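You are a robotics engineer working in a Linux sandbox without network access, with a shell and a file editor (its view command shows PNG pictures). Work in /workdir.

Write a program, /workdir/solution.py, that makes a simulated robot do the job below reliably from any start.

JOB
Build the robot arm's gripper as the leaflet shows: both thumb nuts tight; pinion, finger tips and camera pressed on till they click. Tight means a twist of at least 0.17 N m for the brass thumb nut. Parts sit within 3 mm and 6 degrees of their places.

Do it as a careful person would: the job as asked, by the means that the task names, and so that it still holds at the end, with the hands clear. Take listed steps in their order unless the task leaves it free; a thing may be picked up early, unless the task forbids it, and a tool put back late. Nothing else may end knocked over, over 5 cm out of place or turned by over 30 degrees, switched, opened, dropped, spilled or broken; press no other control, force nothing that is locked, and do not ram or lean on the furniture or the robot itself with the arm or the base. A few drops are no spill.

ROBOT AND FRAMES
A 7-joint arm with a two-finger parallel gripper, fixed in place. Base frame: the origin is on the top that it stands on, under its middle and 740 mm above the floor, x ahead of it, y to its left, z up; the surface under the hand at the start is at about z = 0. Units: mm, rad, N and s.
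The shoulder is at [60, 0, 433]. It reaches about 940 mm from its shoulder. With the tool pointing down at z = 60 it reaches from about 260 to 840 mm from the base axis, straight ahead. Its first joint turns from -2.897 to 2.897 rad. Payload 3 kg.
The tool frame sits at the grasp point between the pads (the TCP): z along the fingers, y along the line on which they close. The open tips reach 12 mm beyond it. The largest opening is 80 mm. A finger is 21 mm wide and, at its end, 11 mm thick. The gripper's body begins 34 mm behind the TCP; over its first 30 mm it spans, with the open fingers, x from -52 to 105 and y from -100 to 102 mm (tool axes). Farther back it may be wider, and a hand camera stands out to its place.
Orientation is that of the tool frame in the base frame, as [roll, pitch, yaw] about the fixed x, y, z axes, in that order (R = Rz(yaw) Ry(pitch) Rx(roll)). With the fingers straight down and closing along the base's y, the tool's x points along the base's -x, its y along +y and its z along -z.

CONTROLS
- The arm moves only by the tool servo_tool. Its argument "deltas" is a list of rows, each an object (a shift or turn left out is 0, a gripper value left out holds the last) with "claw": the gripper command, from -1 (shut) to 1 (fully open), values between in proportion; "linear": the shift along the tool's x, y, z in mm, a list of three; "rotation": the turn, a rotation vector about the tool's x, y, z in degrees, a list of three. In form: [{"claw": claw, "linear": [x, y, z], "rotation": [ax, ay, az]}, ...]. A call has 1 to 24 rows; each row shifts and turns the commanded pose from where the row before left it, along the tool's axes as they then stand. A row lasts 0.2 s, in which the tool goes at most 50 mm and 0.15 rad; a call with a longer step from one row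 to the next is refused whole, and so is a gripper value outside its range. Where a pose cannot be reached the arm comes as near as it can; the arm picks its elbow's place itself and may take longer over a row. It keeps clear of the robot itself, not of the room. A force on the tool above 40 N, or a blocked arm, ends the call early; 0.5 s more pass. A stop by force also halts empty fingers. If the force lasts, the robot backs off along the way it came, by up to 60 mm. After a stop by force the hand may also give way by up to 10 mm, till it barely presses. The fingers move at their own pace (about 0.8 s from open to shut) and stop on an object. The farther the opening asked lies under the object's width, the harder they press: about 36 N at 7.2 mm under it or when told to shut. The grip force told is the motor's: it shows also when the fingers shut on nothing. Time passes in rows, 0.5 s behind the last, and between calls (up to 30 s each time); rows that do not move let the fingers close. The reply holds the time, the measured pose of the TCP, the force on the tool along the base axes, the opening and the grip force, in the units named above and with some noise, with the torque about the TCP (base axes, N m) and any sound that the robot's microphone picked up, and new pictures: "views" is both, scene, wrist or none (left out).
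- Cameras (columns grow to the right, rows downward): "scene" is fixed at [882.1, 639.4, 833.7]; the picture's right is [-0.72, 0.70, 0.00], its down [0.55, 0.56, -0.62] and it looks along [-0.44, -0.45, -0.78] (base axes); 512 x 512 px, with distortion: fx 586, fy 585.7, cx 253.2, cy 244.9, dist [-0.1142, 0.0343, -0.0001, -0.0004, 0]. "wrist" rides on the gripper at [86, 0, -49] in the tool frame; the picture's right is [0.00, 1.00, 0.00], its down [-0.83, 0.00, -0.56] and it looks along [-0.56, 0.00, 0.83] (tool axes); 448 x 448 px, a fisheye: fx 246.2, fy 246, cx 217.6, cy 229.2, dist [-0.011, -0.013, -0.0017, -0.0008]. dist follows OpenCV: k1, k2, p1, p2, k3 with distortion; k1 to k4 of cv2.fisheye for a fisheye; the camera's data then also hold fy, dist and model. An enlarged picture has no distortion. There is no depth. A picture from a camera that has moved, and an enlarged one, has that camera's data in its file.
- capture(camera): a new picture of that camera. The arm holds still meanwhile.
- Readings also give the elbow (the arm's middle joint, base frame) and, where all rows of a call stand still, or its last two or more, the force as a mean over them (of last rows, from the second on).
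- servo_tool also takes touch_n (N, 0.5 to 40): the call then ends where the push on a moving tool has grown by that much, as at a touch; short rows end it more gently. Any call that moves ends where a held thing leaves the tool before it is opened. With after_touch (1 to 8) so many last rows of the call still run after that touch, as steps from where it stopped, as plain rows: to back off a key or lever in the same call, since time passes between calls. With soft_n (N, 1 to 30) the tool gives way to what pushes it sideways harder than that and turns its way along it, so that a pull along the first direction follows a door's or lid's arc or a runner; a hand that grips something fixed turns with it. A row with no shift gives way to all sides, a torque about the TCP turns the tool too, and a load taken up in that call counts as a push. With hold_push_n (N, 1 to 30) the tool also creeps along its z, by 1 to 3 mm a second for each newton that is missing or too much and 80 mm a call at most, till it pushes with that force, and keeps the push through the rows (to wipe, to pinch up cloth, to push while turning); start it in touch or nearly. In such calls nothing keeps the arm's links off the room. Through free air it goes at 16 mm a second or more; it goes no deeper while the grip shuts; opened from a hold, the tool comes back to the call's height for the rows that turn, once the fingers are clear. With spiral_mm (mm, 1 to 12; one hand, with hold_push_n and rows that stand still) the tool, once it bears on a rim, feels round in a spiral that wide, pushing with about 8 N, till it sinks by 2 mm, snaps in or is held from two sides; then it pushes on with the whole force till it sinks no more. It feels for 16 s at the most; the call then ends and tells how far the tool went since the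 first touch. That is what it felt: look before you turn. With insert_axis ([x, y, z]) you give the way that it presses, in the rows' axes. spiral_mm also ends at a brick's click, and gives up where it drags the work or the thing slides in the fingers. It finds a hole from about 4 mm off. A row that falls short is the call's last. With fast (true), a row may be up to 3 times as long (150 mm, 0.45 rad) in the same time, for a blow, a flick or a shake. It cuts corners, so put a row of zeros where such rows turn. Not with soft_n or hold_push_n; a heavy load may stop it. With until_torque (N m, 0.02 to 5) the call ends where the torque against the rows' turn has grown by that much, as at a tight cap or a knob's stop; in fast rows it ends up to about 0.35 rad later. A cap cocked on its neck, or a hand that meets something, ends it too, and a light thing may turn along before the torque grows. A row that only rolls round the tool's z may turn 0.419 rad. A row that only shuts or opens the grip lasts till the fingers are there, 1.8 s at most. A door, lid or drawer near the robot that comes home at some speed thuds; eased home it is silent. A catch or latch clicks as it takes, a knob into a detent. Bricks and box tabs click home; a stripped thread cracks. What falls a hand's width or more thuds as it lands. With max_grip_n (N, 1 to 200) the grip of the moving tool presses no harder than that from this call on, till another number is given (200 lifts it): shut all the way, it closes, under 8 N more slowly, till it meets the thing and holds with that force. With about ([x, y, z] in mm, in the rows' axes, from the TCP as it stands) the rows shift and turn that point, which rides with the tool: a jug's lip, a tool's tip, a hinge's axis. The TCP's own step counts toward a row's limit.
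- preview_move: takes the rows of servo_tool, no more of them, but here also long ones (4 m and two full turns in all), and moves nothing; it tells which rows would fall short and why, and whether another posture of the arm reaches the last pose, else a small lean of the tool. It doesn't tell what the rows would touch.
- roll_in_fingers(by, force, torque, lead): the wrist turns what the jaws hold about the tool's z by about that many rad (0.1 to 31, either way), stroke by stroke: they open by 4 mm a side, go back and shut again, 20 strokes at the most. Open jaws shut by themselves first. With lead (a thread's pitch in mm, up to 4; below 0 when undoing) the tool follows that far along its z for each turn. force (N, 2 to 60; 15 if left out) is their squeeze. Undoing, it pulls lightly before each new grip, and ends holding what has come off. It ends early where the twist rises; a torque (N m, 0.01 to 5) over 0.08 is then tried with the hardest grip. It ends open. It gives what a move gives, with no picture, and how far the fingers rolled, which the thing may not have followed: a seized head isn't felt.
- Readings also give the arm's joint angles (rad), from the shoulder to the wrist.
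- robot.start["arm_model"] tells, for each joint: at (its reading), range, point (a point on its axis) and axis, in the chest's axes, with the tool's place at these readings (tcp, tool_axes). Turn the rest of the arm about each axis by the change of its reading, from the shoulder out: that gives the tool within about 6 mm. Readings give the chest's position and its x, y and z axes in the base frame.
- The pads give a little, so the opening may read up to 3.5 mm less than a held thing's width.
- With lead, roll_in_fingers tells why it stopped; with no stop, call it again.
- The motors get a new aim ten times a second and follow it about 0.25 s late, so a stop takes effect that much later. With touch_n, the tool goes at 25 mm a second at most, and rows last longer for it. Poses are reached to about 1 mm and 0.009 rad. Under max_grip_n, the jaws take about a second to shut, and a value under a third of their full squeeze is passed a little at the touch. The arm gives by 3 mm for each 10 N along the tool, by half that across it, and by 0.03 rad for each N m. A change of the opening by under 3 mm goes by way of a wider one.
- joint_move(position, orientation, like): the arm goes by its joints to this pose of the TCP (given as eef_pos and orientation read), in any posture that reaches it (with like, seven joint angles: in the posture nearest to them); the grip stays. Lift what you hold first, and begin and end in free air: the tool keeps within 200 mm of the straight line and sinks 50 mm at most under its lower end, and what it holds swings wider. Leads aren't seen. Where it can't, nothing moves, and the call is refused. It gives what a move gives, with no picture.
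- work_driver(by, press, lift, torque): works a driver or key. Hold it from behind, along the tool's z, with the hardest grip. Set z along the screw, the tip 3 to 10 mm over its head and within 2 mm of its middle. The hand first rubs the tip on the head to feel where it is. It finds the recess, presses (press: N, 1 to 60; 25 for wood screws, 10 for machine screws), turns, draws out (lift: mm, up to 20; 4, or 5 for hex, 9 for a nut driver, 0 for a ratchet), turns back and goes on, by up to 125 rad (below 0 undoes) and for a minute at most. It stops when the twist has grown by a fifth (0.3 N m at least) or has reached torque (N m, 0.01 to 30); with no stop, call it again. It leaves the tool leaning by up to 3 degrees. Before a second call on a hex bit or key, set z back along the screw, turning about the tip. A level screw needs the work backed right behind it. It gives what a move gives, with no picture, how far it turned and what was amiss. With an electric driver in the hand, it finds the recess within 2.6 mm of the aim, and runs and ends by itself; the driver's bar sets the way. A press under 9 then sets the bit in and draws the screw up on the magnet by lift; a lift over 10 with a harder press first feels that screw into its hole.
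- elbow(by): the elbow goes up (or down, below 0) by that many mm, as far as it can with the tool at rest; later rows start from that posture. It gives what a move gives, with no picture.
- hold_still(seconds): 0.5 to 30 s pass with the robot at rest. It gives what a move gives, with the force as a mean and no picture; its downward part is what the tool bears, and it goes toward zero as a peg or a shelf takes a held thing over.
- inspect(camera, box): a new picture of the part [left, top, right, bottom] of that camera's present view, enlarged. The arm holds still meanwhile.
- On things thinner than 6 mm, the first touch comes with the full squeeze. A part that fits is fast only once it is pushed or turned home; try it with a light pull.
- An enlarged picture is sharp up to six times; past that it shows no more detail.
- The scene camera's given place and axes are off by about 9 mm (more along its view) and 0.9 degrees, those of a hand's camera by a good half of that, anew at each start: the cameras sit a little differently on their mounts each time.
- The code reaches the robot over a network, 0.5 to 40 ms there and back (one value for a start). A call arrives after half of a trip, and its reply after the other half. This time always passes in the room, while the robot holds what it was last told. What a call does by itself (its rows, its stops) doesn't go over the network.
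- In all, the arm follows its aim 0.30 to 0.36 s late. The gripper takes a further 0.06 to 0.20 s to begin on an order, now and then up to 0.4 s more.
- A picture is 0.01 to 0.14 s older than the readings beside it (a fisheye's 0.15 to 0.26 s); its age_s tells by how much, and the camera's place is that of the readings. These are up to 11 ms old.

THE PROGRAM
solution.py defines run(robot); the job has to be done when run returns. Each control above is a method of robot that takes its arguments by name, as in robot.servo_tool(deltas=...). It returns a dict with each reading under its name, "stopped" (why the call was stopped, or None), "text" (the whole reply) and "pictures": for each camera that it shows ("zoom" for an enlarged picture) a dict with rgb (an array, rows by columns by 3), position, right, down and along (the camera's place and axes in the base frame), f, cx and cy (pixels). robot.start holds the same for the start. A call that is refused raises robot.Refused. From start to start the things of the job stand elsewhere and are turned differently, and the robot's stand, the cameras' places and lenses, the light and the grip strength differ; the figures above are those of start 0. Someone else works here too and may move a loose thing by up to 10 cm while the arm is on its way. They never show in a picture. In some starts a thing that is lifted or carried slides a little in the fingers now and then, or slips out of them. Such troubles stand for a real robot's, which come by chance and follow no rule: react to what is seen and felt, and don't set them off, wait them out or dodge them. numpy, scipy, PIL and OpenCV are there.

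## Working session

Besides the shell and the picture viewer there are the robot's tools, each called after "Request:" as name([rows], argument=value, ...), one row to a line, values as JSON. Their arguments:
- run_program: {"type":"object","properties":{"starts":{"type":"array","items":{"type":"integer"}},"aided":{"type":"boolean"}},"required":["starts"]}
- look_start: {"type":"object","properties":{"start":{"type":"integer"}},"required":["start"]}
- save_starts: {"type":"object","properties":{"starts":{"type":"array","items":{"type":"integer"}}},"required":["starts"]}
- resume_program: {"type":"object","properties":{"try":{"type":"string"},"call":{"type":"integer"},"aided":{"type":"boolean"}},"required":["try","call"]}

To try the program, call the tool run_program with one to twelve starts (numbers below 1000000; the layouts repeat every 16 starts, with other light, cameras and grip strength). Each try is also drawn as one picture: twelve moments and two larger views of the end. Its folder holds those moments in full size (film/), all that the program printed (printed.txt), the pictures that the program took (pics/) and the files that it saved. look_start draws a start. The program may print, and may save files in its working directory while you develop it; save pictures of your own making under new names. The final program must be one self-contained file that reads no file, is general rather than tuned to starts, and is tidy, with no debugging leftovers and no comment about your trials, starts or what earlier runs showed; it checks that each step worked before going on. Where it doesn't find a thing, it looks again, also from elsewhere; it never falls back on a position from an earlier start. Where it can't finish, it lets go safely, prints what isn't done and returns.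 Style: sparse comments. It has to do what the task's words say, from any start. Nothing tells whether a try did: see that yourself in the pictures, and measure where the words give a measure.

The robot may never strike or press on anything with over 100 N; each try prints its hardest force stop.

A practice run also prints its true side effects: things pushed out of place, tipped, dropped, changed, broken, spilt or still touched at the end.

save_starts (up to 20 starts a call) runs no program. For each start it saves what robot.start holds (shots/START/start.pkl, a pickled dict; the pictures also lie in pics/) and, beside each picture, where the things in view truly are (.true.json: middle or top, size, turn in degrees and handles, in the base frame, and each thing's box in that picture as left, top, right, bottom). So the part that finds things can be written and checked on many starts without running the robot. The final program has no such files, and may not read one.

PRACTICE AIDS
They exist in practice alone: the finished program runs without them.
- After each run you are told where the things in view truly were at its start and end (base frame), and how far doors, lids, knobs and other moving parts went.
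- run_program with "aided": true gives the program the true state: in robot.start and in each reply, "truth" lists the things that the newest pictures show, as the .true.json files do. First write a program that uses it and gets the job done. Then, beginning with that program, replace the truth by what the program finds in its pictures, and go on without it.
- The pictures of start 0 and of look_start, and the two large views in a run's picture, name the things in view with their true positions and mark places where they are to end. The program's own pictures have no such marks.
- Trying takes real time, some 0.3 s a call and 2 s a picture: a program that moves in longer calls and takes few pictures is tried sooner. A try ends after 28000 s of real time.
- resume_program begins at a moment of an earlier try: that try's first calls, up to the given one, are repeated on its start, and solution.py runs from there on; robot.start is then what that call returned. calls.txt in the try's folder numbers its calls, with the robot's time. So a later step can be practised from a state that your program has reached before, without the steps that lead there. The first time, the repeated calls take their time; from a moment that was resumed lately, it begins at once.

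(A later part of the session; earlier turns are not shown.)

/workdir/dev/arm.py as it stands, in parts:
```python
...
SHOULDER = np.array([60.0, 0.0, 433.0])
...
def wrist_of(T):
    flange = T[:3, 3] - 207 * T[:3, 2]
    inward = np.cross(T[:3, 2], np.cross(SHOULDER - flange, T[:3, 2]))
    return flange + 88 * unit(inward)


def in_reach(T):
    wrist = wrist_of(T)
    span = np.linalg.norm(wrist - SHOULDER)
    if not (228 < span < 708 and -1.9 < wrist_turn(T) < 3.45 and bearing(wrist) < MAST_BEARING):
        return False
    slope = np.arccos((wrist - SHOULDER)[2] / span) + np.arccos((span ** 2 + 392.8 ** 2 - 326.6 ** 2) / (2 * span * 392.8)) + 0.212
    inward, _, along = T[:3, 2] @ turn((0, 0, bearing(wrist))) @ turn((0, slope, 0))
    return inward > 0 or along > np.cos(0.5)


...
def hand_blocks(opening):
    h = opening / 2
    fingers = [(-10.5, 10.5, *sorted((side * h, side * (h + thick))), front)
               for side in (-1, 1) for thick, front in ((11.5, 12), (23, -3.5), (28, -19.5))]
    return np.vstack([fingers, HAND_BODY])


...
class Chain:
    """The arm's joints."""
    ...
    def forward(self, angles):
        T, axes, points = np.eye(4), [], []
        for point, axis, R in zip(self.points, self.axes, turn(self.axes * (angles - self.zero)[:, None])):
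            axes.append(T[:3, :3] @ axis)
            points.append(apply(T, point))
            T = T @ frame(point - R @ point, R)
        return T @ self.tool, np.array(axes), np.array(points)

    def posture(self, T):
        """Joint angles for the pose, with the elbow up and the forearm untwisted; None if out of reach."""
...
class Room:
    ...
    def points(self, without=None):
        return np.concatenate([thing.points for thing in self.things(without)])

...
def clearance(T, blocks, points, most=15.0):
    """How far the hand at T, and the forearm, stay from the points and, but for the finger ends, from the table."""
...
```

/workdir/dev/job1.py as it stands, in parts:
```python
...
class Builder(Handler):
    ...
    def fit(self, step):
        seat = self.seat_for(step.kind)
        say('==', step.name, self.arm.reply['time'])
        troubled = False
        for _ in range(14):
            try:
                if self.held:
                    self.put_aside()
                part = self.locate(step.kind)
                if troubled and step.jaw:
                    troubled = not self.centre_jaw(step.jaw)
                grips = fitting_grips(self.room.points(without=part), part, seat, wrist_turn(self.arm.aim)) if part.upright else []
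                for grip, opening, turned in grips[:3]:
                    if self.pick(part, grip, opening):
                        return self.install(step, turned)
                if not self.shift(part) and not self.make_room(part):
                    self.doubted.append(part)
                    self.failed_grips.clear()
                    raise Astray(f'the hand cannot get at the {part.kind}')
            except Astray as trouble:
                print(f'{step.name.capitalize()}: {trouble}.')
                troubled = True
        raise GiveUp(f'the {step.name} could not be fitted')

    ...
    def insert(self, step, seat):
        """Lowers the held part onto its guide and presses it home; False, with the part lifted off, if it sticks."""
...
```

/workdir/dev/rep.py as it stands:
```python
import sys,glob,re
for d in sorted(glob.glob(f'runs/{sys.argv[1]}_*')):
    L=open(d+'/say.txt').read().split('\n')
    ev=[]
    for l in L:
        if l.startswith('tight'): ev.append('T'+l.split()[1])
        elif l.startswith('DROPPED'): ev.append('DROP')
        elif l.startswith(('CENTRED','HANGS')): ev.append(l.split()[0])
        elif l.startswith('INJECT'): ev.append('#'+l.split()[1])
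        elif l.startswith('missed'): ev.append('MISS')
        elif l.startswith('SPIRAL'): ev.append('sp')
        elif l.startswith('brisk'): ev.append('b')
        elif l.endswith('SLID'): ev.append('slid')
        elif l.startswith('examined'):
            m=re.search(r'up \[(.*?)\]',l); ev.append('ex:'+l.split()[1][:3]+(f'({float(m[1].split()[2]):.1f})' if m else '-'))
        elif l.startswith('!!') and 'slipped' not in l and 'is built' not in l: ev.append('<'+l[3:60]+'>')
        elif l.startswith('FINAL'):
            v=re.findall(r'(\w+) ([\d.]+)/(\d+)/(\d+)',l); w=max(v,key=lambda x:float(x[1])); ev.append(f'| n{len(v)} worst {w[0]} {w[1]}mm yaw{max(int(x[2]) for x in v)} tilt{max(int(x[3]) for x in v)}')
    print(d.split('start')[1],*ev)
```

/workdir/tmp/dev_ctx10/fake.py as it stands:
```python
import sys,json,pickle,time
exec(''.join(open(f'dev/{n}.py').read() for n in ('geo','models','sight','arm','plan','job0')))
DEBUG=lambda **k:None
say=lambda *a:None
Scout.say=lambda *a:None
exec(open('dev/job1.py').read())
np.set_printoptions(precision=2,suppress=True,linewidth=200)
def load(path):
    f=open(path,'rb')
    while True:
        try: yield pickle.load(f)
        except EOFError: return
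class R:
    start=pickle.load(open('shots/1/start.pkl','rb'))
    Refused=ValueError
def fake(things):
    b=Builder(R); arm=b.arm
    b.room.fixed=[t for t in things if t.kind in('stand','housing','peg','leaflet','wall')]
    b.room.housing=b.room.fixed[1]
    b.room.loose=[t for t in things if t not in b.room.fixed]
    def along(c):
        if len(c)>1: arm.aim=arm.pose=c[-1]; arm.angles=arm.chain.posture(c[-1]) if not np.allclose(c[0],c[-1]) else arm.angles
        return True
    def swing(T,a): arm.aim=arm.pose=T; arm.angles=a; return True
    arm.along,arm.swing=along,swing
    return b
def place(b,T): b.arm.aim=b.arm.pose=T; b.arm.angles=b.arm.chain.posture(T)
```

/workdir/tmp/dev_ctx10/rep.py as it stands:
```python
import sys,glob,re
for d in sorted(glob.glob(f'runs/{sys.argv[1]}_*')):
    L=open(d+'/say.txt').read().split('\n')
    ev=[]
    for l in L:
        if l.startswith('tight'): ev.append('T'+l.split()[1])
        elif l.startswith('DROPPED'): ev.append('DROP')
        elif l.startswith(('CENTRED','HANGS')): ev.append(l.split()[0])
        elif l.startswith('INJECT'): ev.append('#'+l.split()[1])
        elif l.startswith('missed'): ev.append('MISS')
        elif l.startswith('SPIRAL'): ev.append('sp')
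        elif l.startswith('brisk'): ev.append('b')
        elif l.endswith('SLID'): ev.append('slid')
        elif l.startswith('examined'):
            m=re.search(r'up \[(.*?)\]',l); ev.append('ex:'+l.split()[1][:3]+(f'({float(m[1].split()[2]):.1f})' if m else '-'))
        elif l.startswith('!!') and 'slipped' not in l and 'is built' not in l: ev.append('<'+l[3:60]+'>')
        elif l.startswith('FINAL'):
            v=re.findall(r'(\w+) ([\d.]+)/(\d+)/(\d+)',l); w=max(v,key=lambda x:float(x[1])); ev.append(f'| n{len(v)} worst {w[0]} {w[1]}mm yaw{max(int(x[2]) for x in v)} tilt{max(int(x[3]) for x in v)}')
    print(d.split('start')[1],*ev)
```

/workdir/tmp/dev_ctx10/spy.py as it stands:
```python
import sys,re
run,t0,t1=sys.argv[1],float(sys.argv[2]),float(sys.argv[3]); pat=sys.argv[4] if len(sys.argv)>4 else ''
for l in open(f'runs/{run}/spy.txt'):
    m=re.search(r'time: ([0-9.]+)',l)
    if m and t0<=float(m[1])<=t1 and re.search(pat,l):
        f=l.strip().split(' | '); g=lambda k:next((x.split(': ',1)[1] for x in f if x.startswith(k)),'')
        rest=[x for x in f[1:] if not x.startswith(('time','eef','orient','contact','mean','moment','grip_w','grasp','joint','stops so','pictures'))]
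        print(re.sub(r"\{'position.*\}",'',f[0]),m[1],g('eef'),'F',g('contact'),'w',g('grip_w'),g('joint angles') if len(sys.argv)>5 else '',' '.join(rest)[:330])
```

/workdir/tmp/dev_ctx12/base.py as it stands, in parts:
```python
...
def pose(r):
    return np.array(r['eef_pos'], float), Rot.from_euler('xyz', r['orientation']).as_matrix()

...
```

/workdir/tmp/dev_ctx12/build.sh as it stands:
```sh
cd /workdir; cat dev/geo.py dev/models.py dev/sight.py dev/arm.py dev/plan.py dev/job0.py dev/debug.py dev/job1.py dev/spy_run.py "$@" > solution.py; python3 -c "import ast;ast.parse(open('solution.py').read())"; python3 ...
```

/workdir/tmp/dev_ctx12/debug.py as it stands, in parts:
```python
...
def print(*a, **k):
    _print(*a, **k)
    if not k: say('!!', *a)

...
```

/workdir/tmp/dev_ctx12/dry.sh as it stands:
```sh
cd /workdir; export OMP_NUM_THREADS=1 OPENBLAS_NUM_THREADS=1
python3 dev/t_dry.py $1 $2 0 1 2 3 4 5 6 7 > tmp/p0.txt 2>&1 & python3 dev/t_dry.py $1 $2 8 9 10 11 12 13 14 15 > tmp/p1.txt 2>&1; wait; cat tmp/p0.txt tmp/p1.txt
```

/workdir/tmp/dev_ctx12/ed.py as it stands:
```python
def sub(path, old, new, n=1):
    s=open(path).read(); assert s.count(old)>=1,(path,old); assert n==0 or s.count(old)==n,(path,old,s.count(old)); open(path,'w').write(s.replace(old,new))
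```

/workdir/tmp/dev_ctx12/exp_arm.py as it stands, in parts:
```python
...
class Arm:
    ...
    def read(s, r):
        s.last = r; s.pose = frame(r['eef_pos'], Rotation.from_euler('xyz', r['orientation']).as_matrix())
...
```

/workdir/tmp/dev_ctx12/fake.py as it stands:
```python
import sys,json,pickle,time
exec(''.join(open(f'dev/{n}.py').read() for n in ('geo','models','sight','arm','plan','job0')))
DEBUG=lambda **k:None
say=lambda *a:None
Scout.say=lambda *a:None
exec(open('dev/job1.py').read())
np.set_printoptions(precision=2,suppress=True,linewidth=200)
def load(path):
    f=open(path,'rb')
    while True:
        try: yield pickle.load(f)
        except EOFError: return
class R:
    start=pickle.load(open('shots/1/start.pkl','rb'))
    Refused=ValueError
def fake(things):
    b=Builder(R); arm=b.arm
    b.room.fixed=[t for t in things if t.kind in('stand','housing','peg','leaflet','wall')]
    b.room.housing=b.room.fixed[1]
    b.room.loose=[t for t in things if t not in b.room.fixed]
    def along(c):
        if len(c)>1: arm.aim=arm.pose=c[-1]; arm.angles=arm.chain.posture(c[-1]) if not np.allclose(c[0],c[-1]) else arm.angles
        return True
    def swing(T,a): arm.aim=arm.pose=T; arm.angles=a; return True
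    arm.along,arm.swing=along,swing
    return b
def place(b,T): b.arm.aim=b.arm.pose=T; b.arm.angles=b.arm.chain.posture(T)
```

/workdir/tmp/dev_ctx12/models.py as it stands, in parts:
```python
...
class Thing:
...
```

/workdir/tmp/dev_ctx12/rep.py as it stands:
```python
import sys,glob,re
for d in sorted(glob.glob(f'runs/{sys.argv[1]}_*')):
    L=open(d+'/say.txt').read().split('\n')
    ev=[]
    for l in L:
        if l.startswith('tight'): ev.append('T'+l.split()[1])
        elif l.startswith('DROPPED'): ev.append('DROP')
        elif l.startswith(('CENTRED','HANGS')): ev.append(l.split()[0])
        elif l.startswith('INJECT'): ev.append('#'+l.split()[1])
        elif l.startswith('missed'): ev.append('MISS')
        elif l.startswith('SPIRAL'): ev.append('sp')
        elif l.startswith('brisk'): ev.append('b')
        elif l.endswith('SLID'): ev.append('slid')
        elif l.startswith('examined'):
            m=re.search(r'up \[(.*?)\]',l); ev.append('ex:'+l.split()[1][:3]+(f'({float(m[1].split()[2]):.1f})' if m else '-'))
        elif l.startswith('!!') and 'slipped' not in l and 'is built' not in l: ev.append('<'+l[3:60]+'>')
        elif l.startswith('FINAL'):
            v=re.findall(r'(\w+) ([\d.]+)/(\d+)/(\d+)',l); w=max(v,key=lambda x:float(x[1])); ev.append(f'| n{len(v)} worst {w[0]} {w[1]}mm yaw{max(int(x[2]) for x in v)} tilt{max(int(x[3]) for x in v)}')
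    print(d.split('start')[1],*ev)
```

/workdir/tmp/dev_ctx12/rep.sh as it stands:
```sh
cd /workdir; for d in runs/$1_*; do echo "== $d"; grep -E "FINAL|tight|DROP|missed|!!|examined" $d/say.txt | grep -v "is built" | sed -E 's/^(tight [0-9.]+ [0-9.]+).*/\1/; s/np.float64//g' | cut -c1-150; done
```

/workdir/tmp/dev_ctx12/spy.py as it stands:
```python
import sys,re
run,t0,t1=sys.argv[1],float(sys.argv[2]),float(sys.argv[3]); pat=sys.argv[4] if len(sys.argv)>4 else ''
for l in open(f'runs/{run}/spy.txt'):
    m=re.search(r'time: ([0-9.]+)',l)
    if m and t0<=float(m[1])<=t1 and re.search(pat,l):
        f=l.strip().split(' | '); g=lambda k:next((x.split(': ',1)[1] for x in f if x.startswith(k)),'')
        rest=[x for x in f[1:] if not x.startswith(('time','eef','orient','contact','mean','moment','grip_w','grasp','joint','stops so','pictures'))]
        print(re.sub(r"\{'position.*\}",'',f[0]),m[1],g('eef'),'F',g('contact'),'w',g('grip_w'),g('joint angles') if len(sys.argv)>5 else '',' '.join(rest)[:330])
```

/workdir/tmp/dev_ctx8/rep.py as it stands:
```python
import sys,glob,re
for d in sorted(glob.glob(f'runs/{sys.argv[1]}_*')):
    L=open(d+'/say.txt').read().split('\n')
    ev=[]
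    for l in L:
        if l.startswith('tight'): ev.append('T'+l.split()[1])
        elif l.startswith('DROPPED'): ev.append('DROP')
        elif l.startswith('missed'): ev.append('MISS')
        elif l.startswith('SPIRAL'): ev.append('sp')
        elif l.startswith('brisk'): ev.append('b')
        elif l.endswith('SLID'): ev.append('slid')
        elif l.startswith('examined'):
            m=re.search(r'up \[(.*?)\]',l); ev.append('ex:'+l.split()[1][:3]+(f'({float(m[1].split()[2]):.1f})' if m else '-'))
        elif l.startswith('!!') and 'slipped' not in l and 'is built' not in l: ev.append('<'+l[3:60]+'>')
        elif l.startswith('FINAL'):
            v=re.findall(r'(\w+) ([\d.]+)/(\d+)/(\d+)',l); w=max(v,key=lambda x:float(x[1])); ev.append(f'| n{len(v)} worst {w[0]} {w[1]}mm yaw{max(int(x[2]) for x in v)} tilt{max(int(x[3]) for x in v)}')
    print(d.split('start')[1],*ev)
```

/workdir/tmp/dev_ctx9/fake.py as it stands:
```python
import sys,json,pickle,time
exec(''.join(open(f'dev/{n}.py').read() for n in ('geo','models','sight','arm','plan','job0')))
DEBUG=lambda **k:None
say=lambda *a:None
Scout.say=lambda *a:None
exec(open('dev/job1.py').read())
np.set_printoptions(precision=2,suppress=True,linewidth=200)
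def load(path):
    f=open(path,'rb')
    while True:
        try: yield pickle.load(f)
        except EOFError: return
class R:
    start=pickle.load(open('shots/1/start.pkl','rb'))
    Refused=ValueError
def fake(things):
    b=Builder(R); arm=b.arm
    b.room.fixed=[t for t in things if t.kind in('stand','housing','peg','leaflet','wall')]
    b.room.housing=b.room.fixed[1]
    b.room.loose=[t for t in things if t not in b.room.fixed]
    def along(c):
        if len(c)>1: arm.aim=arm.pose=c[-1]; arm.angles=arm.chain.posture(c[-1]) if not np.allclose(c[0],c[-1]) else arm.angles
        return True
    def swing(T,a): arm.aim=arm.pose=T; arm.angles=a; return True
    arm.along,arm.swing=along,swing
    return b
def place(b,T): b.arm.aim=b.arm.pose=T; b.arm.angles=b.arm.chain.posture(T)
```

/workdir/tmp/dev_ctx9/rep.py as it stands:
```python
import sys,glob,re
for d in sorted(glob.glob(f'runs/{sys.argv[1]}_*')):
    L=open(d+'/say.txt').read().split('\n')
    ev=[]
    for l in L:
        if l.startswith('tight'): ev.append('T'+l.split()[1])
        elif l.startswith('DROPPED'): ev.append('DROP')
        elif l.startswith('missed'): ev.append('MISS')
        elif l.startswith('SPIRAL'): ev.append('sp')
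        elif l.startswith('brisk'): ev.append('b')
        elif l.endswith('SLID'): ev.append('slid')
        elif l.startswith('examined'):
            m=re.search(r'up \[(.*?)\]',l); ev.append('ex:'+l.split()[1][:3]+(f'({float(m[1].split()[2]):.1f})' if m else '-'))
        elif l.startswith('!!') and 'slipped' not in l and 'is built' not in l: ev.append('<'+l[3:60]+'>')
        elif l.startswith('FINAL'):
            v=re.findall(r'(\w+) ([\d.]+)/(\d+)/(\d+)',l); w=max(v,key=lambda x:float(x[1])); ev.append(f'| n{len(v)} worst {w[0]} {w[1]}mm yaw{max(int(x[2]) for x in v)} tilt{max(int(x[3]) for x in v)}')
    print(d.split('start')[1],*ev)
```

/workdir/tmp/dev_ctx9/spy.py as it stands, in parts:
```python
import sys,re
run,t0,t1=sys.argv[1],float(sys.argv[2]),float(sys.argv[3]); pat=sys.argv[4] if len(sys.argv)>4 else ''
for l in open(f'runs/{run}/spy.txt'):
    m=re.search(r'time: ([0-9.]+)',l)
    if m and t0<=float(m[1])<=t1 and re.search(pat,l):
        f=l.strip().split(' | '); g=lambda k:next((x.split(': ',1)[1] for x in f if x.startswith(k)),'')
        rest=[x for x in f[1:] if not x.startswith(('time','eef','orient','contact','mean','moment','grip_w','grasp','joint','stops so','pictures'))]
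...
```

```bash
cd /workdir; cat > tmp/fa.py <<'EOF'
exec(open('dev/fake.py').read())
ch=Chain(R.start)
q=np.array([0.796, 1.18, -0.513, 1.585, -0.649, 0.721, -0.838])
T,axes,pts=ch.forward(q)
print(T.round(2)); print(pts.round()); print(axes.round(2)); print('model wrist',wrist_of(T).round(), 'posture', ch.posture(T))
for d in load('runs/061_start136/log.pkl'):
    if 'examine' in d: others=[Thing(*t) for t in d['others']]
for t in others:
    if t.kind in('leaflet','wall','housing','tip','camera','bridge'):
        tree=cKDTree(t.points)
        e,w=pts[3],pts[5]
        print(t.kind,t.pose[:3,3].round(),round(clearance(T,hand_blocks(20),t.points,100),1),[round(tree.query(w+u*(e-w))[0]) for u in (0,.1,.2,.3,.4,.5,.6,.8,1)])
EOF
python3 tmp/fa.py; python3 dev/spy.py 061_start136 1345 1356 . j | cut -c1-300; ls runs/061_start136/film | head -20
```

```text
[[  0.22  -0.93   0.28 693.38]
 [ -0.58  -0.36  -0.73 116.63]
 [  0.78  -0.    -0.62  31.28]
 [  0.     0.     0.     1.  ]]
[[ 60.  -0. 433.]
 [ 60.  -0. 433.]
 [264. 209. 553.]
 [312. 200. 487.]
 [587. 210. 206.]
 [587. 210. 206.]
 [665. 190.  94.]]
[[ 0.    0.    1.  ]
 [-0.71  0.7   0.  ]
 [ 0.65  0.66  0.38]
 [-0.49  0.74 -0.45]
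 [ 0.57 -0.12 -0.81]
 [-0.79  0.19 -0.58]
 [ 0.28 -0.73 -0.62]]
model wrist [565. 220. 185.] posture [ 0.86  1.21 -0.58  1.59 -0.55  0.69 -0.89]
housing [500. 190.  -0.] 8.0 [159, 172, 193, 218, 247, 278, 311, 381, 454]
leaflet [526. -30.  -0.] 14.6 [296, 312, 327, 343, 359, 374, 390, 421, 453]
wall [500. -30.  -0.] 14.6 [502, 502, 500, 499, 498, 497, 496, 495, 493]
bridge [500. 190.  59.] 14.6 [153, 167, 189, 215, 244, 275, 308, 377, 449]
tip [538. 190.  78.] 4.6 [114, 134, 161, 191, 224, 259, 294, 368, 444]
tip [462. 190.  78.] 14.6 [159, 161, 173, 192, 217, 245, 275, 341, 411]
783 joint_move  rows=0 1348.0 [696.8, 108.7, 140.4] F [-0.1, -0.1, -0.4] w 19.3 [0.853, 0.93, -0.579, 1.754, -0.665, 0.768, -0.942] 
784 servo_tool {} rows=4 1349.5 [695.6, 109.7, 46.1] F [0.2, -0.3, -0.6] w 19.3 [0.798, 1.147, -0.525, 1.613, -0.649, 0.723, -0.862] 
785 servo_tool {'touch_n': 3} rows=14 1353.4 [694.1, 116.6, 31.8] F [0.1, -0.1, 0.8] w 19.3 [0.796, 1.18, -0.513, 1.585, -0.649, 0.721, -0.838] the forearm leant on something, up to 46 N hardest press of base, trunk or arm so far: 46 N stopped in row 13: the arm was blocked (forearm on something out
786 servo_tool {} rows=2 1354.5 [694.0, 116.7, 31.9] F [0.3, -0.2, -0.3] w 19.3 [0.796, 1.18, -0.513, 1.585, -0.649, 0.721, -0.838] hardest press of base, trunk or arm so far: 46 N
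787 servo_tool {} rows=1 1355.4 [694.0, 116.7, 31.9] F [0.0, 1.1, -0.2] w 19.3 [0.796, 1.18, -0.513, 1.585, -0.649, 0.721, -0.838] hardest press of base, trunk or arm so far: 46 N
00_0s.png
01_50s.png
02_99s.png
03_142s.png
04_236s.png
05_369s.png
06_571s.png
07_754s.png
08_928s.png
09_1084s.png
10_1355s.png
11_1665s.png
```

```bash
cd /workdir; cat > tmp/e.py <<'EOF'
import sys; sys.path.insert(0,'dev')
from ed import sub
sub('dev/arm.py', """    wrist = wrist_of(T)
    high = points[points[:, 2] > wrist[2] - 90]
    for joint, radius in ((wrist, 72), (0.8 * wrist + 0.2 * SHOULDER, 72), (T[:3, 3] - 207 * T[:3, 2], 60)):
""", """    wrist, flange = wrist_of(T), T[:3, 3] - 207 * T[:3, 2]
    bulge = 0.8 * np.cross(T[:3, 2], wrist - flange)  # the forearm's side, which dips when the hand leans across
    bulge *= bulge[2] < -20
    high = points[points[:, 2] > wrist[2] + bulge[2] - 90]
    for joint, radius in ((wrist, 72), (0.8 * wrist + 0.2 * SHOULDER, 72), (flange, 60), (wrist + bulge, 62)):
""")
sub('dev/job1.py', "for _ in range(14):", "for _ in range(24):")
EOF
python3 tmp/e.py; python3 tmp/fa.py | tail -6; sh dev/dry.sh 0 1 | cut -c1-140;  for s in 5 6 7; do sh dev/dry.sh 0.4 $s | grep -v " ok " | cut -c1-250; done; sh dev/build.sh
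```

```text
housing [500. 190.  -0.] 3.2 [159, 172, 193, 218, 247, 278, 311, 381, 454]
leaflet [526. -30.  -0.] 14.6 [296, 312, 327, 343, 359, 374, 390, 421, 453]
wall [500. -30.  -0.] 14.6 [502, 502, 500, 499, 498, 497, 496, 495, 493]
bridge [500. 190.  59.] 8.3 [153, 167, 189, 215, 244, 275, 308, 377, 449]
tip [538. 190.  78.] -2.4 [114, 134, 161, 191, 224, 259, 294, 368, 444]
tip [462. 190.  78.] 14.6 [159, 161, 173, 192, 217, 245, 275, 341, 411]
0 1 ok 9 g15 ser pin jaw jaw* jaw bri* bri nut* nut nut tip* tip tip cam
1 1 ok 8 g15 ser pin jaw jaw bri nut* nut* nut nut tip tip* tip cam
2 1 ok 5 g15 ser* ser pin jaw jaw bri nut nut tip tip cam
3 1 ok 6 g15 ser* ser pin jaw jaw* jaw bri* bri nut nut tip tip* tip cam
4 1 ok 10 g15 tip* ser pin jaw jaw* jaw bri nut nut tip tip cam
5 1 ok 11 g15 tip* ser pin jaw jaw bri* bri nut nut tip* tip tip cam* cam
6 1 ok 8 g15 ser* ser pin jaw* jaw jaw bri* bri nut nut tip* tip tip cam
7 1 ok 8 g15 ser pin jaw jaw* jaw bri* bri nut nut tip* tip tip cam
8 1 ok 8 g15 ser* ser pin jaw jaw* jaw bri* bri nut* nut nut tip tip cam
9 1 ok 5 g15 ser pin jaw jaw* jaw bri nut nut tip tip cam
10 1 ok 8 g15 ser pin jaw jaw bri* bri nut nut tip* tip tip* tip cam* cam
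11 1 ok 6 g15 ser pin jaw* jaw jaw* jaw bri* bri nut nut tip tip cam
12 1 ok 6 g15 ser pin jaw jaw bri* bri nut nut tip tip cam
13 1 ok 9 g15 ser pin* pin jaw* jaw jaw* jaw bri nut nut* nut tip* tip tip cam
14 1 ok 7 g15 ser pin jaw* jaw jaw bri* bri nut nut tip tip cam
15 1 ok 8 g15 ser pin jaw* jaw jaw* jaw bri nut nut* nut tip* tip tip* tip cam* cam
```

Request:
run_program(starts=[384,385,386,387,388,389,390,391,392,393,394,395], aided=true)

```text
start 384: the program ran to its end; ended at 993 s after 582 calls; force stops 0; side effects: none; picture: runs/064_start384/film.png
truly, at the start (base frame, mm): black gripper servo middle [559.0, 328.0, 23.0], turned 78.0 degrees; blue toothed jaw middle [782.0, 256.0, 29.0], turned 73.0 degrees; blue toothed jaw middle [328.0, 145.0, 29.0], turned 17.0 degrees; grey bridge plate middle [145.0, 198.0, 8.0], turned -3.0 degrees; orange pinion middle [502.0, 74.0, 6.0], turned -92.0 degrees; red finger tip middle [355.0, 291.0, 12.0], turned -165.0 degrees; red finger tip middle [402.0, 183.0, 12.0], turned 26.0 degrees; brass thumb nut middle [579.0, 264.0, 7.0], turned -120.0 degrees; brass thumb nut middle [372.0, 337.0, 7.0], turned 147.0 degrees; green camera middle [438.0, 314.0, 14.0], turned -22.0 degrees; leaflet middle [388.0, -107.0, 133.0], turned 180.0 degrees
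truly, at the end (base frame, mm): black gripper servo middle [490.0, 190.0, 30.0], turned 180.0 degrees; blue toothed jaw middle [497.0, 179.0, 63.0], turned 180.0 degrees; blue toothed jaw middle [502.0, 202.0, 63.0], turned 0.0 degrees; grey bridge plate middle [501.0, 190.0, 67.0], turned 0.0 degrees; orange pinion middle [500.0, 190.0, 52.0], turned -46.0 degrees; red finger tip middle [461.0, 190.0, 90.0], turned 180.0 degrees; red finger tip middle [538.0, 190.0, 90.0], turned 0.0 degrees; brass thumb nut middle [500.0, 236.0, 71.0], turned 23.0 degrees; brass thumb nut middle [500.0, 144.0, 71.0], turned 72.0 degrees; green camera middle [550.0, 238.0, 48.0], turned -89.0 degrees; leaflet middle [388.0, -107.0, 133.0], turned 180.0 degrees
Jaw 2: the jaw slipped out of the fingers.
The gripper is built.

start 385: the program ran to its end; ended at 918 s after 544 calls; force stops 0; side effects: none; picture: runs/064_start385/film.png
truly, at the start (base frame, mm): black gripper servo middle [629.0, 198.0, 23.0], turned -66.0 degrees; blue toothed jaw middle [624.0, 276.0, 29.0], turned -165.0 degrees; blue toothed jaw middle [525.0, 61.0, 29.0], turned 50.0 degrees; grey bridge plate middle [372.0, 101.0, 8.0], turned 71.0 degrees; orange pinion middle [322.0, 245.0, 6.0], turned -60.0 degrees; red finger tip middle [235.0, 109.0, 12.0], turned 112.0 degrees; red finger tip middle [340.0, 344.0, 12.0], turned -149.0 degrees; brass thumb nut middle [544.0, 228.0, 8.0], turned 107.0 degrees; brass thumb nut middle [399.0, 275.0, 7.0], turned -107.0 degrees; green camera middle [250.0, 218.0, 14.0], turned 18.0 degrees
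truly, at the end (base frame, mm): black gripper servo middle [440.0, 190.0, 30.0], turned -179.0 degrees; blue toothed jaw middle [448.0, 179.0, 63.0], turned 180.0 degrees; blue toothed jaw middle [452.0, 201.0, 63.0], turned 0.0 degrees; grey bridge plate middle [451.0, 190.0, 67.0], turned 0.0 degrees; red finger tip middle [413.0, 190.0, 90.0], turned 179.0 degrees; red finger tip middle [488.0, 190.0, 90.0], turned -180.0 degrees; brass thumb nut middle [450.0, 144.0, 71.0], turned -97.0 degrees; brass thumb nut middle [450.0, 236.0, 71.0], turned 127.0 degrees; green camera middle [500.0, 238.0, 48.0], turned -90.0 degrees; leaflet middle [434.0, -116.0, 133.0], turned 177.0 degrees
The gripper is built.

start 386: the program ran to its end; ended at 970 s after 563 calls; force stops 0; side effects: none; picture: runs/064_start386/film.png
truly, at the start (base frame, mm): black gripper servo middle [275.0, 6.0, 23.0], turned -16.0 degrees; blue toothed jaw middle [424.0, 48.0, 29.0], turned -73.0 degrees; blue toothed jaw middle [501.0, 116.0, 29.0], turned -42.0 degrees; grey bridge plate middle [548.0, 506.0, 8.0], turned 74.0 degrees; orange pinion middle [561.0, 226.0, 6.0], turned 172.0 degrees; red finger tip middle [552.0, 155.0, 12.0], turned 26.0 degrees; red finger tip middle [649.0, 411.0, 12.0], turned 97.0 degrees; brass thumb nut middle [625.0, 272.0, 7.0], turned -178.0 degrees; brass thumb nut middle [310.0, 318.0, 7.0], turned -21.0 degrees; green camera middle [581.0, 291.0, 14.0], turned -131.0 degrees; leaflet middle [223.0, 470.0, 133.0], turned 41.0 degrees
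truly, at the end (base frame, mm): black gripper servo middle [460.0, 262.0, 30.0], turned 45.0 degrees; blue toothed jaw middle [447.0, 265.0, 63.0], turned 46.0 degrees; blue toothed jaw middle [459.0, 245.0, 63.0], turned -135.0 degrees; grey bridge plate middle [453.0, 255.0, 67.0], turned 45.0 degrees; red finger tip middle [426.0, 228.0, 90.0], turned 45.0 degrees; red finger tip middle [480.0, 282.0, 90.0], turned 45.0 degrees; brass thumb nut middle [485.0, 222.0, 71.0], turned 38.0 degrees; brass thumb nut middle [420.0, 287.0, 71.0], turned 174.0 degrees; green camera middle [451.0, 185.0, 48.0], turned 135.0 degrees; leaflet middle [223.0, 470.0, 133.0], turned 41.0 degrees
Thumb nut 1: the nut slipped out of the fingers.
The gripper is built.

start 387: the program ran to its end; ended at 920 s after 544 calls; force stops 0; side effects: none; picture: runs/064_start387/film.png
truly, at the start (base frame, mm): black gripper servo middle [493.0, -200.0, 23.0], turned -26.0 degrees; blue toothed jaw middle [673.0, -553.0, 29.0], turned 127.0 degrees; blue toothed jaw middle [476.0, -452.0, 29.0], turned 86.0 degrees; grey bridge plate middle [237.0, -139.0, 8.0], turned 120.0 degrees; orange pinion middle [645.0, -401.0, 6.0], turned -179.0 degrees; red finger tip middle [497.0, -366.0, 12.0], turned 46.0 degrees; red finger tip middle [255.0, 31.0, 12.0], turned -39.0 degrees; brass thumb nut middle [395.0, -184.0, 8.0], turned 153.0 degrees; brass thumb nut middle [327.0, -143.0, 7.0], turned 84.0 degrees; green camera middle [435.0, -74.0, 14.0], turned -35.0 degrees; leaflet middle [214.0, -469.0, 133.0], turned 132.0 degrees
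truly, at the end (base frame, mm): black gripper servo middle [410.0, -283.0, 30.0], turned 135.0 degrees; blue toothed jaw middle [406.0, -295.0, 63.0], turned 135.0 degrees; blue toothed jaw middle [427.0, -284.0, 63.0], turned -45.0 degrees; grey bridge plate middle [418.0, -290.0, 67.0], turned 135.0 degrees; red finger tip middle [445.0, -317.0, 90.0], turned -45.0 degrees; red finger tip middle [389.0, -262.0, 90.0], turned -45.0 degrees; brass thumb nut middle [385.0, -322.0, 71.0], turned 51.0 degrees; brass thumb nut middle [450.0, -257.0, 71.0], turned -134.0 degrees; green camera middle [487.0, -291.0, 48.0], turned 45.0 degrees; leaflet middle [214.0, -469.0, 133.0], turned 132.0 degrees
The gripper is built.

start 388: the program ran to its end; ended at 866 s after 514 calls; force stops 0; side effects: none; picture: runs/064_start388/film.png
truly, at the start (base frame, mm): black gripper servo middle [561.0, 79.0, 23.0], turned 151.0 degrees; blue toothed jaw middle [683.0, 189.0, 29.0], turned -125.0 degrees; blue toothed jaw middle [818.0, 237.0, 29.0], turned 128.0 degrees; grey bridge plate middle [374.0, 180.0, 8.0], turned -155.0 degrees; orange pinion middle [651.0, 279.0, 6.0], turned 168.0 degrees; red finger tip middle [535.0, 258.0, 12.0], turned -105.0 degrees; red finger tip middle [382.0, 54.0, 12.0], turned 173.0 degrees; brass thumb nut middle [450.0, 330.0, 7.0], turned 128.0 degrees; brass thumb nut middle [217.0, 261.0, 7.0], turned -107.0 degrees; green camera middle [342.0, 287.0, 14.0], turned 76.0 degrees; leaflet middle [585.0, -87.0, 133.0], turned -178.0 degrees
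truly, at the end (base frame, mm): black gripper servo middle [490.0, 190.0, 30.0], turned 179.0 degrees; blue toothed jaw middle [503.0, 201.0, 63.0], turned 0.0 degrees; blue toothed jaw middle [498.0, 179.0, 63.0], turned 180.0 degrees; grey bridge plate middle [500.0, 191.0, 67.0], turned 180.0 degrees; orange pinion middle [500.0, 190.0, 52.0], turned 157.0 degrees; red finger tip middle [539.0, 190.0, 90.0], turned 180.0 degrees; red finger tip middle [462.0, 191.0, 90.0], turned 0.0 degrees; brass thumb nut middle [500.0, 236.0, 71.0], turned 75.0 degrees; brass thumb nut middle [500.0, 144.0, 71.0], turned -131.0 degrees; green camera middle [550.0, 238.0, 48.0], turned 90.0 degrees; leaflet middle [585.0, -87.0, 133.0], turned -178.0 degrees
Thumb nut 1: the nut is not where it was seen.
The gripper is built.

start 389: the program ran to its end; ended at 891 s after 511 calls; force stops 0; side effects: none; picture: runs/064_start389/film.png
truly, at the start (base frame, mm): black gripper servo middle [480.0, 297.0, 23.0], turned -89.0 degrees; blue toothed jaw middle [381.0, 258.0, 29.0], turned 139.0 degrees; blue toothed jaw middle [564.0, 278.0, 29.0], turned 14.0 degrees; grey bridge plate middle [144.0, 135.0, 8.0], turned -63.0 degrees; orange pinion middle [628.0, 133.0, 6.0], turned 75.0 degrees; red finger tip middle [237.0, 263.0, 12.0], turned 4.0 degrees; red finger tip middle [454.0, 212.0, 12.0], turned -34.0 degrees; brass thumb nut middle [329.0, 181.0, 7.0], turned 13.0 degrees; brass thumb nut middle [283.0, 241.0, 7.0], turned 122.0 degrees; green camera middle [288.0, -53.0, 14.0], turned 113.0 degrees
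truly, at the end (base frame, mm): black gripper servo middle [440.0, 140.0, 30.0], turned -179.0 degrees; blue toothed jaw middle [452.0, 152.0, 63.0], turned 0.0 degrees; blue toothed jaw middle [448.0, 129.0, 63.0], turned -180.0 degrees; grey bridge plate middle [451.0, 140.0, 67.0], turned 0.0 degrees; red finger tip middle [412.0, 140.0, 90.0], turned 0.0 degrees; red finger tip middle [488.0, 140.0, 90.0], turned 0.0 degrees; brass thumb nut middle [450.0, 94.0, 71.0], turned 164.0 degrees; brass thumb nut middle [450.0, 186.0, 71.0], turned -95.0 degrees; green camera middle [500.0, 188.0, 48.0], turned -90.0 degrees; leaflet middle [544.0, -160.0, 133.0], turned -173.0 degrees
The gripper is built.

start 390: the program ran to its end; ended at 910 s after 570 calls; force stops 0; side effects: none; picture: runs/064_start390/film.png
truly, at the start (base frame, mm): black gripper servo middle [253.0, -129.0, 23.0], turned -5.0 degrees; blue toothed jaw middle [442.0, -215.0, 29.0], turned 173.0 degrees; blue toothed jaw middle [548.0, -218.0, 29.0], turned 0.0 degrees; grey bridge plate middle [618.0, -75.0, 8.0], turned 34.0 degrees; orange pinion middle [312.0, -194.0, 6.0], turned -170.0 degrees; red finger tip middle [599.0, -165.0, 12.0], turned 135.0 degrees; red finger tip middle [811.0, -152.0, 12.0], turned -55.0 degrees; brass thumb nut middle [682.0, -184.0, 7.0], turned -40.0 degrees; brass thumb nut middle [495.0, -271.0, 7.0], turned -92.0 degrees; green camera middle [648.0, -277.0, 14.0], turned -105.0 degrees; leaflet middle [476.0, 129.0, 133.0], turned -1.0 degrees
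truly, at the end (base frame, mm): black gripper servo middle [510.0, -140.0, 30.0], turned 1.0 degrees; blue toothed jaw middle [497.0, -151.0, 63.0], turned 180.0 degrees; blue toothed jaw middle [501.0, -128.0, 63.0], turned 0.0 degrees; grey bridge plate middle [501.0, -139.0, 67.0], turned 0.0 degrees; red finger tip middle [461.0, -140.0, 90.0], turned 180.0 degrees; red finger tip middle [537.0, -140.0, 90.0], turned 0.0 degrees; brass thumb nut middle [500.0, -94.0, 71.0], turned -21.0 degrees; brass thumb nut middle [500.0, -186.0, 71.0], turned -52.0 degrees; green camera middle [450.0, -188.0, 48.0], turned -179.0 degrees; leaflet middle [476.0, 129.0, 133.0], turned -1.0 degrees
Bridge plate: the bridge is not where it was seen.
Camera: it does not sit right in the fingers.
Camera: it does not sit right in the fingers.
The gripper is built.

start 391: the program ran to its end; ended at 904 s after 509 calls; force stops 0; side effects: none; picture: runs/064_start391/film.png
truly, at the start (base frame, mm): black gripper servo middle [422.0, 164.0, 23.0], turned 65.0 degrees; blue toothed jaw middle [470.0, 246.0, 29.0], turned -49.0 degrees; blue toothed jaw middle [658.0, 449.0, 29.0], turned 25.0 degrees; grey bridge plate middle [108.0, 169.0, 8.0], turned -6.0 degrees; orange pinion middle [505.0, 504.0, 6.0], turned 14.0 degrees; red finger tip middle [225.0, 111.0, 12.0], turned -78.0 degrees; red finger tip middle [343.0, 32.0, 12.0], turned -142.0 degrees; brass thumb nut middle [227.0, 270.0, 7.0], turned -46.0 degrees; brass thumb nut middle [310.0, 397.0, 7.0], turned -27.0 degrees; green camera middle [240.0, 223.0, 14.0], turned 87.0 degrees
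truly, at the end (base frame, mm): black gripper servo middle [389.0, 305.0, 30.0], turned -135.0 degrees; blue toothed jaw middle [390.0, 322.0, 63.0], turned 46.0 degrees; blue toothed jaw middle [403.0, 302.0, 63.0], turned -135.0 degrees; grey bridge plate middle [396.0, 312.0, 67.0], turned 45.0 degrees; red finger tip middle [370.0, 285.0, 90.0], turned -135.0 degrees; red finger tip middle [423.0, 339.0, 90.0], turned -135.0 degrees; brass thumb nut middle [428.0, 279.0, 71.0], turned 44.0 degrees; brass thumb nut middle [363.0, 344.0, 71.0], turned -166.0 degrees; green camera middle [397.0, 381.0, 48.0], turned 45.0 degrees; leaflet middle [594.0, 69.0, 133.0], turned -135.0 degrees
The gripper is built.

start 392: the program ran to its end; ended at 1145 s after 715 calls; force stops 0; side effects: none; picture: runs/064_start392/film.png
truly, at the start (base frame, mm): black gripper servo middle [553.0, 80.0, 23.0], turned -129.0 degrees; blue toothed jaw middle [339.0, 249.0, 29.0], turned 72.0 degrees; blue toothed jaw middle [860.0, 235.0, 29.0], turned 104.0 degrees; grey bridge plate middle [275.0, 79.0, 8.0], turned 118.0 degrees; orange pinion middle [700.0, 240.0, 6.0], turned -180.0 degrees; red finger tip middle [375.0, 159.0, 12.0], turned 48.0 degrees; red finger tip middle [243.0, 324.0, 12.0], turned 162.0 degrees; brass thumb nut middle [465.0, 313.0, 7.0], turned 29.0 degrees; brass thumb nut middle [401.0, 216.0, 7.0], turned 6.0 degrees; green camera middle [455.0, 79.0, 14.0], turned -21.0 degrees; leaflet middle [542.0, -124.0, 133.0], turned -171.0 degrees
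truly, at the end (base frame, mm): black gripper servo middle [490.0, 190.0, 30.0], turned -179.0 degrees; blue toothed jaw middle [503.0, 202.0, 63.0], turned 0.0 degrees; blue toothed jaw middle [499.0, 178.0, 63.0], turned -180.0 degrees; grey bridge plate middle [501.0, 190.0, 67.0], turned 0.0 degrees; red finger tip middle [539.0, 190.0, 90.0], turned 0.0 degrees; red finger tip middle [463.0, 190.0, 90.0], turned -180.0 degrees; brass thumb nut middle [500.0, 236.0, 71.0], turned 126.0 degrees; brass thumb nut middle [500.0, 144.0, 71.0], turned 165.0 degrees; green camera middle [550.0, 238.0, 48.0], turned 0.0 degrees; leaflet middle [542.0, -124.0, 133.0], turned -171.0 degrees
Jaw 1: the jaw is not where it was seen.
Thumb nut 1: the nut slipped out of the fingers.
Thumb nut 1: the nut slipped out of the fingers.
Camera: it does not sit right in the fingers.
Camera: it does not sit right in the fingers.
The gripper is built.

start 393: the program ran to its end; ended at 879 s after 518 calls; force stops 1, the hardest at 40 N; side effects: none; picture: runs/064_start393/film.png
truly, at the start (base frame, mm): black gripper servo middle [728.0, 74.0, 23.0], turned 68.0 degrees; blue toothed jaw middle [534.0, 269.0, 29.0], turned -67.0 degrees; blue toothed jaw middle [830.0, 207.0, 29.0], turned -86.0 degrees; grey bridge plate middle [375.0, 219.0, 8.0], turned -73.0 degrees; orange pinion middle [606.0, 79.0, 6.0], turned 164.0 degrees; red finger tip middle [597.0, 252.0, 12.0], turned 180.0 degrees; red finger tip middle [645.0, 143.0, 12.0], turned -64.0 degrees; brass thumb nut middle [417.0, 26.0, 7.0], turned 20.0 degrees; brass thumb nut middle [287.0, 310.0, 7.0], turned 165.0 degrees; green camera middle [440.0, 287.0, 14.0], turned -112.0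 degrees; leaflet middle [543.0, -173.0, 133.0], turned -167.0 degrees
truly, at the end (base frame, mm): black gripper servo middle [490.0, 140.0, 30.0], turned -179.0 degrees; blue toothed jaw middle [498.0, 128.0, 63.0], turned -180.0 degrees; blue toothed jaw middle [502.0, 152.0, 63.0], turned 0.0 degrees; grey bridge plate middle [500.0, 140.0, 67.0], turned -180.0 degrees; red finger tip middle [538.0, 140.0, 90.0], turned -180.0 degrees; red finger tip middle [462.0, 140.0, 90.0], turned 0.0 degrees; brass thumb nut middle [500.0, 186.0, 71.0], turned 158.0 degrees; brass thumb nut middle [500.0, 94.0, 71.0], turned -65.0 degrees; green camera middle [550.0, 188.0, 48.0], turned -90.0 degrees; leaflet middle [543.0, -173.0, 133.0], turned -167.0 degrees
Thumb nut 2: the nut slipped out of the fingers.
The gripper is built.

start 394: the program ran to its end; ended at 1024 s after 625 calls; force stops 0; side effects: none; picture: runs/064_start394/film.png
truly, at the start (base frame, mm): black gripper servo middle [656.0, 285.0, 23.0], turned -122.0 degrees; blue toothed jaw middle [405.0, 114.0, 29.0], turned 103.0 degrees; blue toothed jaw middle [733.0, 24.0, 29.0], turned -4.0 degrees; grey bridge plate middle [183.0, 137.0, 8.0], turned -37.0 degrees; orange pinion middle [679.0, 143.0, 6.0], turned 177.0 degrees; red finger tip middle [176.0, 234.0, 12.0], turned 119.0 degrees; red finger tip middle [441.0, 226.0, 12.0], turned -59.0 degrees; brass thumb nut middle [381.0, 284.0, 7.0], turned 41.0 degrees; brass thumb nut middle [352.0, 226.0, 7.0], turned -136.0 degrees; green camera middle [447.0, -17.0, 14.0], turned -62.0 degrees; leaflet middle [424.0, -156.0, 133.0], turned 177.0 degrees
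truly, at the end (base frame, mm): black gripper servo middle [490.0, 140.0, 30.0], turned -179.0 degrees; blue toothed jaw middle [503.0, 151.0, 63.0], turned 1.0 degrees; blue toothed jaw middle [498.0, 128.0, 63.0], turned 180.0 degrees; grey bridge plate middle [501.0, 141.0, 67.0], turned 0.0 degrees; red finger tip middle [463.0, 140.0, 90.0], turned -180.0 degrees; red finger tip middle [538.0, 140.0, 90.0], turned 0.0 degrees; brass thumb nut middle [500.0, 94.0, 71.0], turned 16.0 degrees; brass thumb nut middle [500.0, 186.0, 71.0], turned 28.0 degrees; green camera middle [550.0, 188.0, 48.0], turned 90.0 degrees; leaflet middle [424.0, -156.0, 133.0], turned 177.0 degrees
Jaw 2: the jaw is not where it was seen.
The gripper is built.

start 395: the program ran to its end; ended at 976 s after 587 calls; force stops 0; side effects: none; picture: runs/064_start395/film.png
truly, at the start (base frame, mm): black gripper servo middle [645.0, 110.0, 23.0], turned 141.0 degrees; blue toothed jaw middle [739.0, 322.0, 29.0], turned -18.0 degrees; blue toothed jaw middle [767.0, 104.0, 29.0], turned -28.0 degrees; grey bridge plate middle [185.0, 82.0, 8.0], turned -156.0 degrees; orange pinion middle [596.0, 340.0, 6.0], turned -16.0 degrees; red finger tip middle [340.0, 260.0, 12.0], turned 160.0 degrees; red finger tip middle [652.0, 191.0, 12.0], turned -48.0 degrees; brass thumb nut middle [242.0, 269.0, 7.0], turned 152.0 degrees; brass thumb nut middle [498.0, 303.0, 7.0], turned 77.0 degrees; green camera middle [387.0, 220.0, 14.0], turned 8.0 degrees
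truly, at the end (base frame, mm): black gripper servo middle [490.0, 190.0, 30.0], turned -180.0 degrees; blue toothed jaw middle [498.0, 179.0, 63.0], turned -180.0 degrees; blue toothed jaw middle [502.0, 202.0, 63.0], turned 0.0 degrees; grey bridge plate middle [499.0, 190.0, 67.0], turned 180.0 degrees; red finger tip middle [537.0, 190.0, 90.0], turned -180.0 degrees; red finger tip middle [462.0, 190.0, 90.0], turned 0.0 degrees; brass thumb nut middle [500.0, 144.0, 71.0], turned -120.0 degrees; brass thumb nut middle [500.0, 236.0, 71.0], turned 144.0 degrees; green camera middle [550.0, 238.0, 48.0], turned 90.0 degrees; leaflet middle [527.0, -66.0, 133.0], turned -180.0 degrees
Thumb nut 2: the nut slipped out of the fingers.
The gripper is built.
```

```bash
cd /workdir; python3 dev/rep.py 064; grep -n "passed its limit" runs/064_start393/spy.txt | cut -c1-700; sed 's/np.float64//g' runs/064_start393/say.txt | sed -n '/== thumb nut 2/,/== finger tip 1/p' | cut -c1-170 | head -40; for s in 390 392; do sed 's/np.float64//g' runs/064_start$s/say.txt | sed -n '/== camera/,$p' | grep "^held\|^slide" | cut -c1-170; done
```

```text
384 DROP ex:jaw(0.0) CENTRED ex:jaw(1.0) T0.283 T0.260 | n10 worst nut 1.3mm yaw1 tilt0
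385 T0.247 T0.283 | n10 worst nut 1.3mm yaw1 tilt0
386 slid DROP ex:nut(0.0) ex:nut(-0.0) ex:nut(1.0) T0.253 ex:nut(1.0) T0.260 | n10 worst nut 1.4mm yaw1 tilt0
387 T0.250 T0.003 T0.300 b | n10 worst jaw 1.8mm yaw0 tilt0
388 <Thumb nut 1: the nut is not where it was seen.> T0.263 T0.283 sp | n10 worst nut 1.3mm yaw1 tilt0
389 T0.273 T0.270 | n10 worst bri 0.9mm yaw1 tilt0
390 <Bridge plate: the bridge is not where it was seen.> T0.233 T0.243 sp sp <Camera: it does not sit right in the fingers.> <Camera: it does not sit right in the fingers.> | n10 worst jaw 1.7mm yaw1 tilt0
391 T0.270 T0.247 | n10 worst nut 1.2mm yaw1 tilt0
392 <Jaw 1: the jaw is not where it was seen.> slid DROP ex:nut(1.0) ex:nut(1.0) DROP ex:nut(1.0) ex:nut(1.0) T0.247 ex:nut(1.0) T0.300 <Camera: it does not sit right in the fingers.> <Camera: it does not sit right in the fingers.> b | n10 worst jaw 1.4mm yaw1 tilt0
393 sp T0.270 DROP ex:nut(1.0) T0.243 | n10 worst jaw 0.8mm yaw1 tilt0
394 <Jaw 2: the jaw is not where it was seen.> CENTRED T0.227 T0.023 T0.253 sp | n10 worst bri 1.4mm yaw1 tilt0
395 T0.267 DROP ex:nut(-1.0) ex:nut(0.0) ex:nut(1.0) T0.243 b | n10 worst nut 1.2mm yaw0 tilt0
235:235 servo_tool {'max_grip_n': 200} rows=1 | time: 305.5 | eef_pos: [498.8, 140.2, 75.7] | orientation: [3.142, 0.002, 3.141] | contact_force: [0.6, -0.3, -0.2] | mean force: [-1.99, -0.37, 6.83] | moment: [0.02, 0.03, 0.02] | grip_width: 40.1 | grasp_force: 0.1 | joint angles: [0.328, 0.578, -0.01, 2.436, 0.042, 0.126, 0.278] | joints allow a turn about the tool's z of: [2.618, -4.887] | stops so far: 1, the hardest at 40 N | stopped in row 1: the force on the tool passed its limit at 40 N (the readings are from after the stop); the commanded pose is now the measured one
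== thumb nut 2 519.5
located nut [287.2 309.9] -7 0.9 0.83
close [-0.4 -0.1] 0.048 0.97
down 532.5 [-212.5  170.5   15.5] F [ 0.9 -0.2  0. ] w 38.2
held [-0.5  0.   0.1] [ 0.   0.1 -0. ] 0.88 w 23.6 24.3 ('true', array([ 0.3, -0.2, -0. ]), 0)
DROPPED 536.7 [-212.4  169.5   34.9] F [-0.8  0.3 -0.1] w 0.1 stopped in row 1: the held thing left the tool; th
!! Thumb nut 2: the nut slipped out of the fingers.
examined nut [285.8 310.2   7. ] up [0. 0. 1.] low 0.0 0.92 3 [('nut', [286.0, 310.0, 7.0], 160.0, 0)]
close [0.6 0.3] 0.004 0.93
down 563.5 [-213.5  170.8   15.1] F [0.3 0.3 0.1] w 37.9
held [ 0.   0.  -0.3] [-0.  0. -0.] 0.97 w 23.8 24.1 ('true', array([ 0.5, -0.4,  0. ]), 0)
slide [-0.   0.   0.1] [0.    0.016 0.   ] 0.3 0.97 0.98 ('true', array([ 0.4,  0.4, -0.1]), 0) 
in 582.4 [ -0.5 -46.1  84.7] F [0.3 0.8 0.8] w 23.8 stopped in row 6: the force on the tool changed by
pressed, left 6.5 584.2 [ -0.5 -46.1  84.7] F [-1.7 -0.1  4.6] w 23.8
stroke 0.03 593.8 [ -0.3 -46.3  83.9] F [ 0.2 -0.2 -0.3] w 24.3
stroke 0.02 612.3 [ -0.3 -45.9  83.4] F [0.1 0.9 0.2] w 24.4
stroke -0.03 630.4 [ -0.2 -46.   82.3] F [-0.6 -1.   0.6] w 24.2
stroke 0.00 648.2 [ -0.4 -46.   81.3] F [ 0.3 -0.4 -0.1] w 24.1
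stroke 0.00 666.0 [ -0.2 -46.1  80.3] F [-0.1 -0.9 -0.1] w 24.0
stroke 0.02 683.8 [ -0.3 -46.1  79.6] F [0.  1.3 0.3] w 24.1
stroke -0.01 701.4 [ -0.2 -46.   78.8] F [ 0.8 -0.1 -0.8] w 24.4
stroke 0.06 719.2 [ -0.3 -46.1  78.2] F [-0.3  0.6  0.1] w 24.6
stroke 0.07 737.0 [ -0.3 -46.2  78. ] F [-0.3 -0.9  0.3] w 24.1
tight 0.243 29.9 [0.19, 0.19, 0.15, 0.14, 0.09, 0.07, 0.07, 0.07, 0.2, 0.31, 0.22] 757.2 [ -0.2 -46.1  77.9] F [-0.3  0.  -0.5] w 23.6
seated [-0.3 -0. ] -0.004 0.95 [(array([ -0.2, -46. ,  71.3]), -65.0, 0)]
== finger tip 1 761.6
held [-0.5  0.  -1.4] [ 0.5 -0.3 -0. ] 0.75 w 17.2 18.0 ('true', array([-0.4, -0.2, -0.1]), 0)
slide [ 0. -0.  0.] [0. 0. 0.] 0.0 0.77 0.66 ('true', array([-0.5,  0.1, -0.1]), 0) 
held [ 0.9  0.  -1. ] [-0.5 -0.2 -0. ] 0.76 w 17.0 18.0 ('true', array([-0.9,  0.3, -0.1]), 0)
slide [0. 0. 0.] [0. 0. 0.] 0.0 0.78 0.69 ('true', array([-1.8, -0. , -0.5]), 0) 
held [-1.1  0.  -0.3] [ 1.  -0.2 -0. ] 0.77 w 16.8 18.0 ('true', array([-0.5, -0.3, -0.1]), 0)
slide [-0.  0. -0.] [0. 0. 0.] 0.0 0.78 0.58 ('true', array([-0.2, -0.5, -0.4]), 0) 
held [-1.3  0.  -1.5] [-0.4  0.1  0. ] 0.72 w 16.8 18.0 ('true', array([ 0.7,  0.1, -0.1]), 0)
slide [-0.  0. -0.] [ 0. -0.  0.] 0.0 0.77 0.45 ('true', array([-0.3,  0.4,  0.2]), 0) 
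held [-0.3  0.  -2.2] [-0.1  0.1  0. ] 0.66 w 16.7 18.0 ('true', array([ 0.9, -0.1, -0.1]), 0)
slide [-0.  0. -0.] [0. 0. 0.] 0.0 0.74 0.45 ('true', array([ 0.8, -0.4, -0.7]), 0) 
held [-0.5  0.  -0.5] [-0.1  0.1  0. ] 0.7 w 16.7 18.0 ('true', array([ 0.7,  0.3, -0.1]), 0)
slide [-0. -0. -0.] [ 0. -0.  0.] 0.0 0.79 0.62 ('true', array([ 0.8, -0.2, -0.4]), 0) 
```

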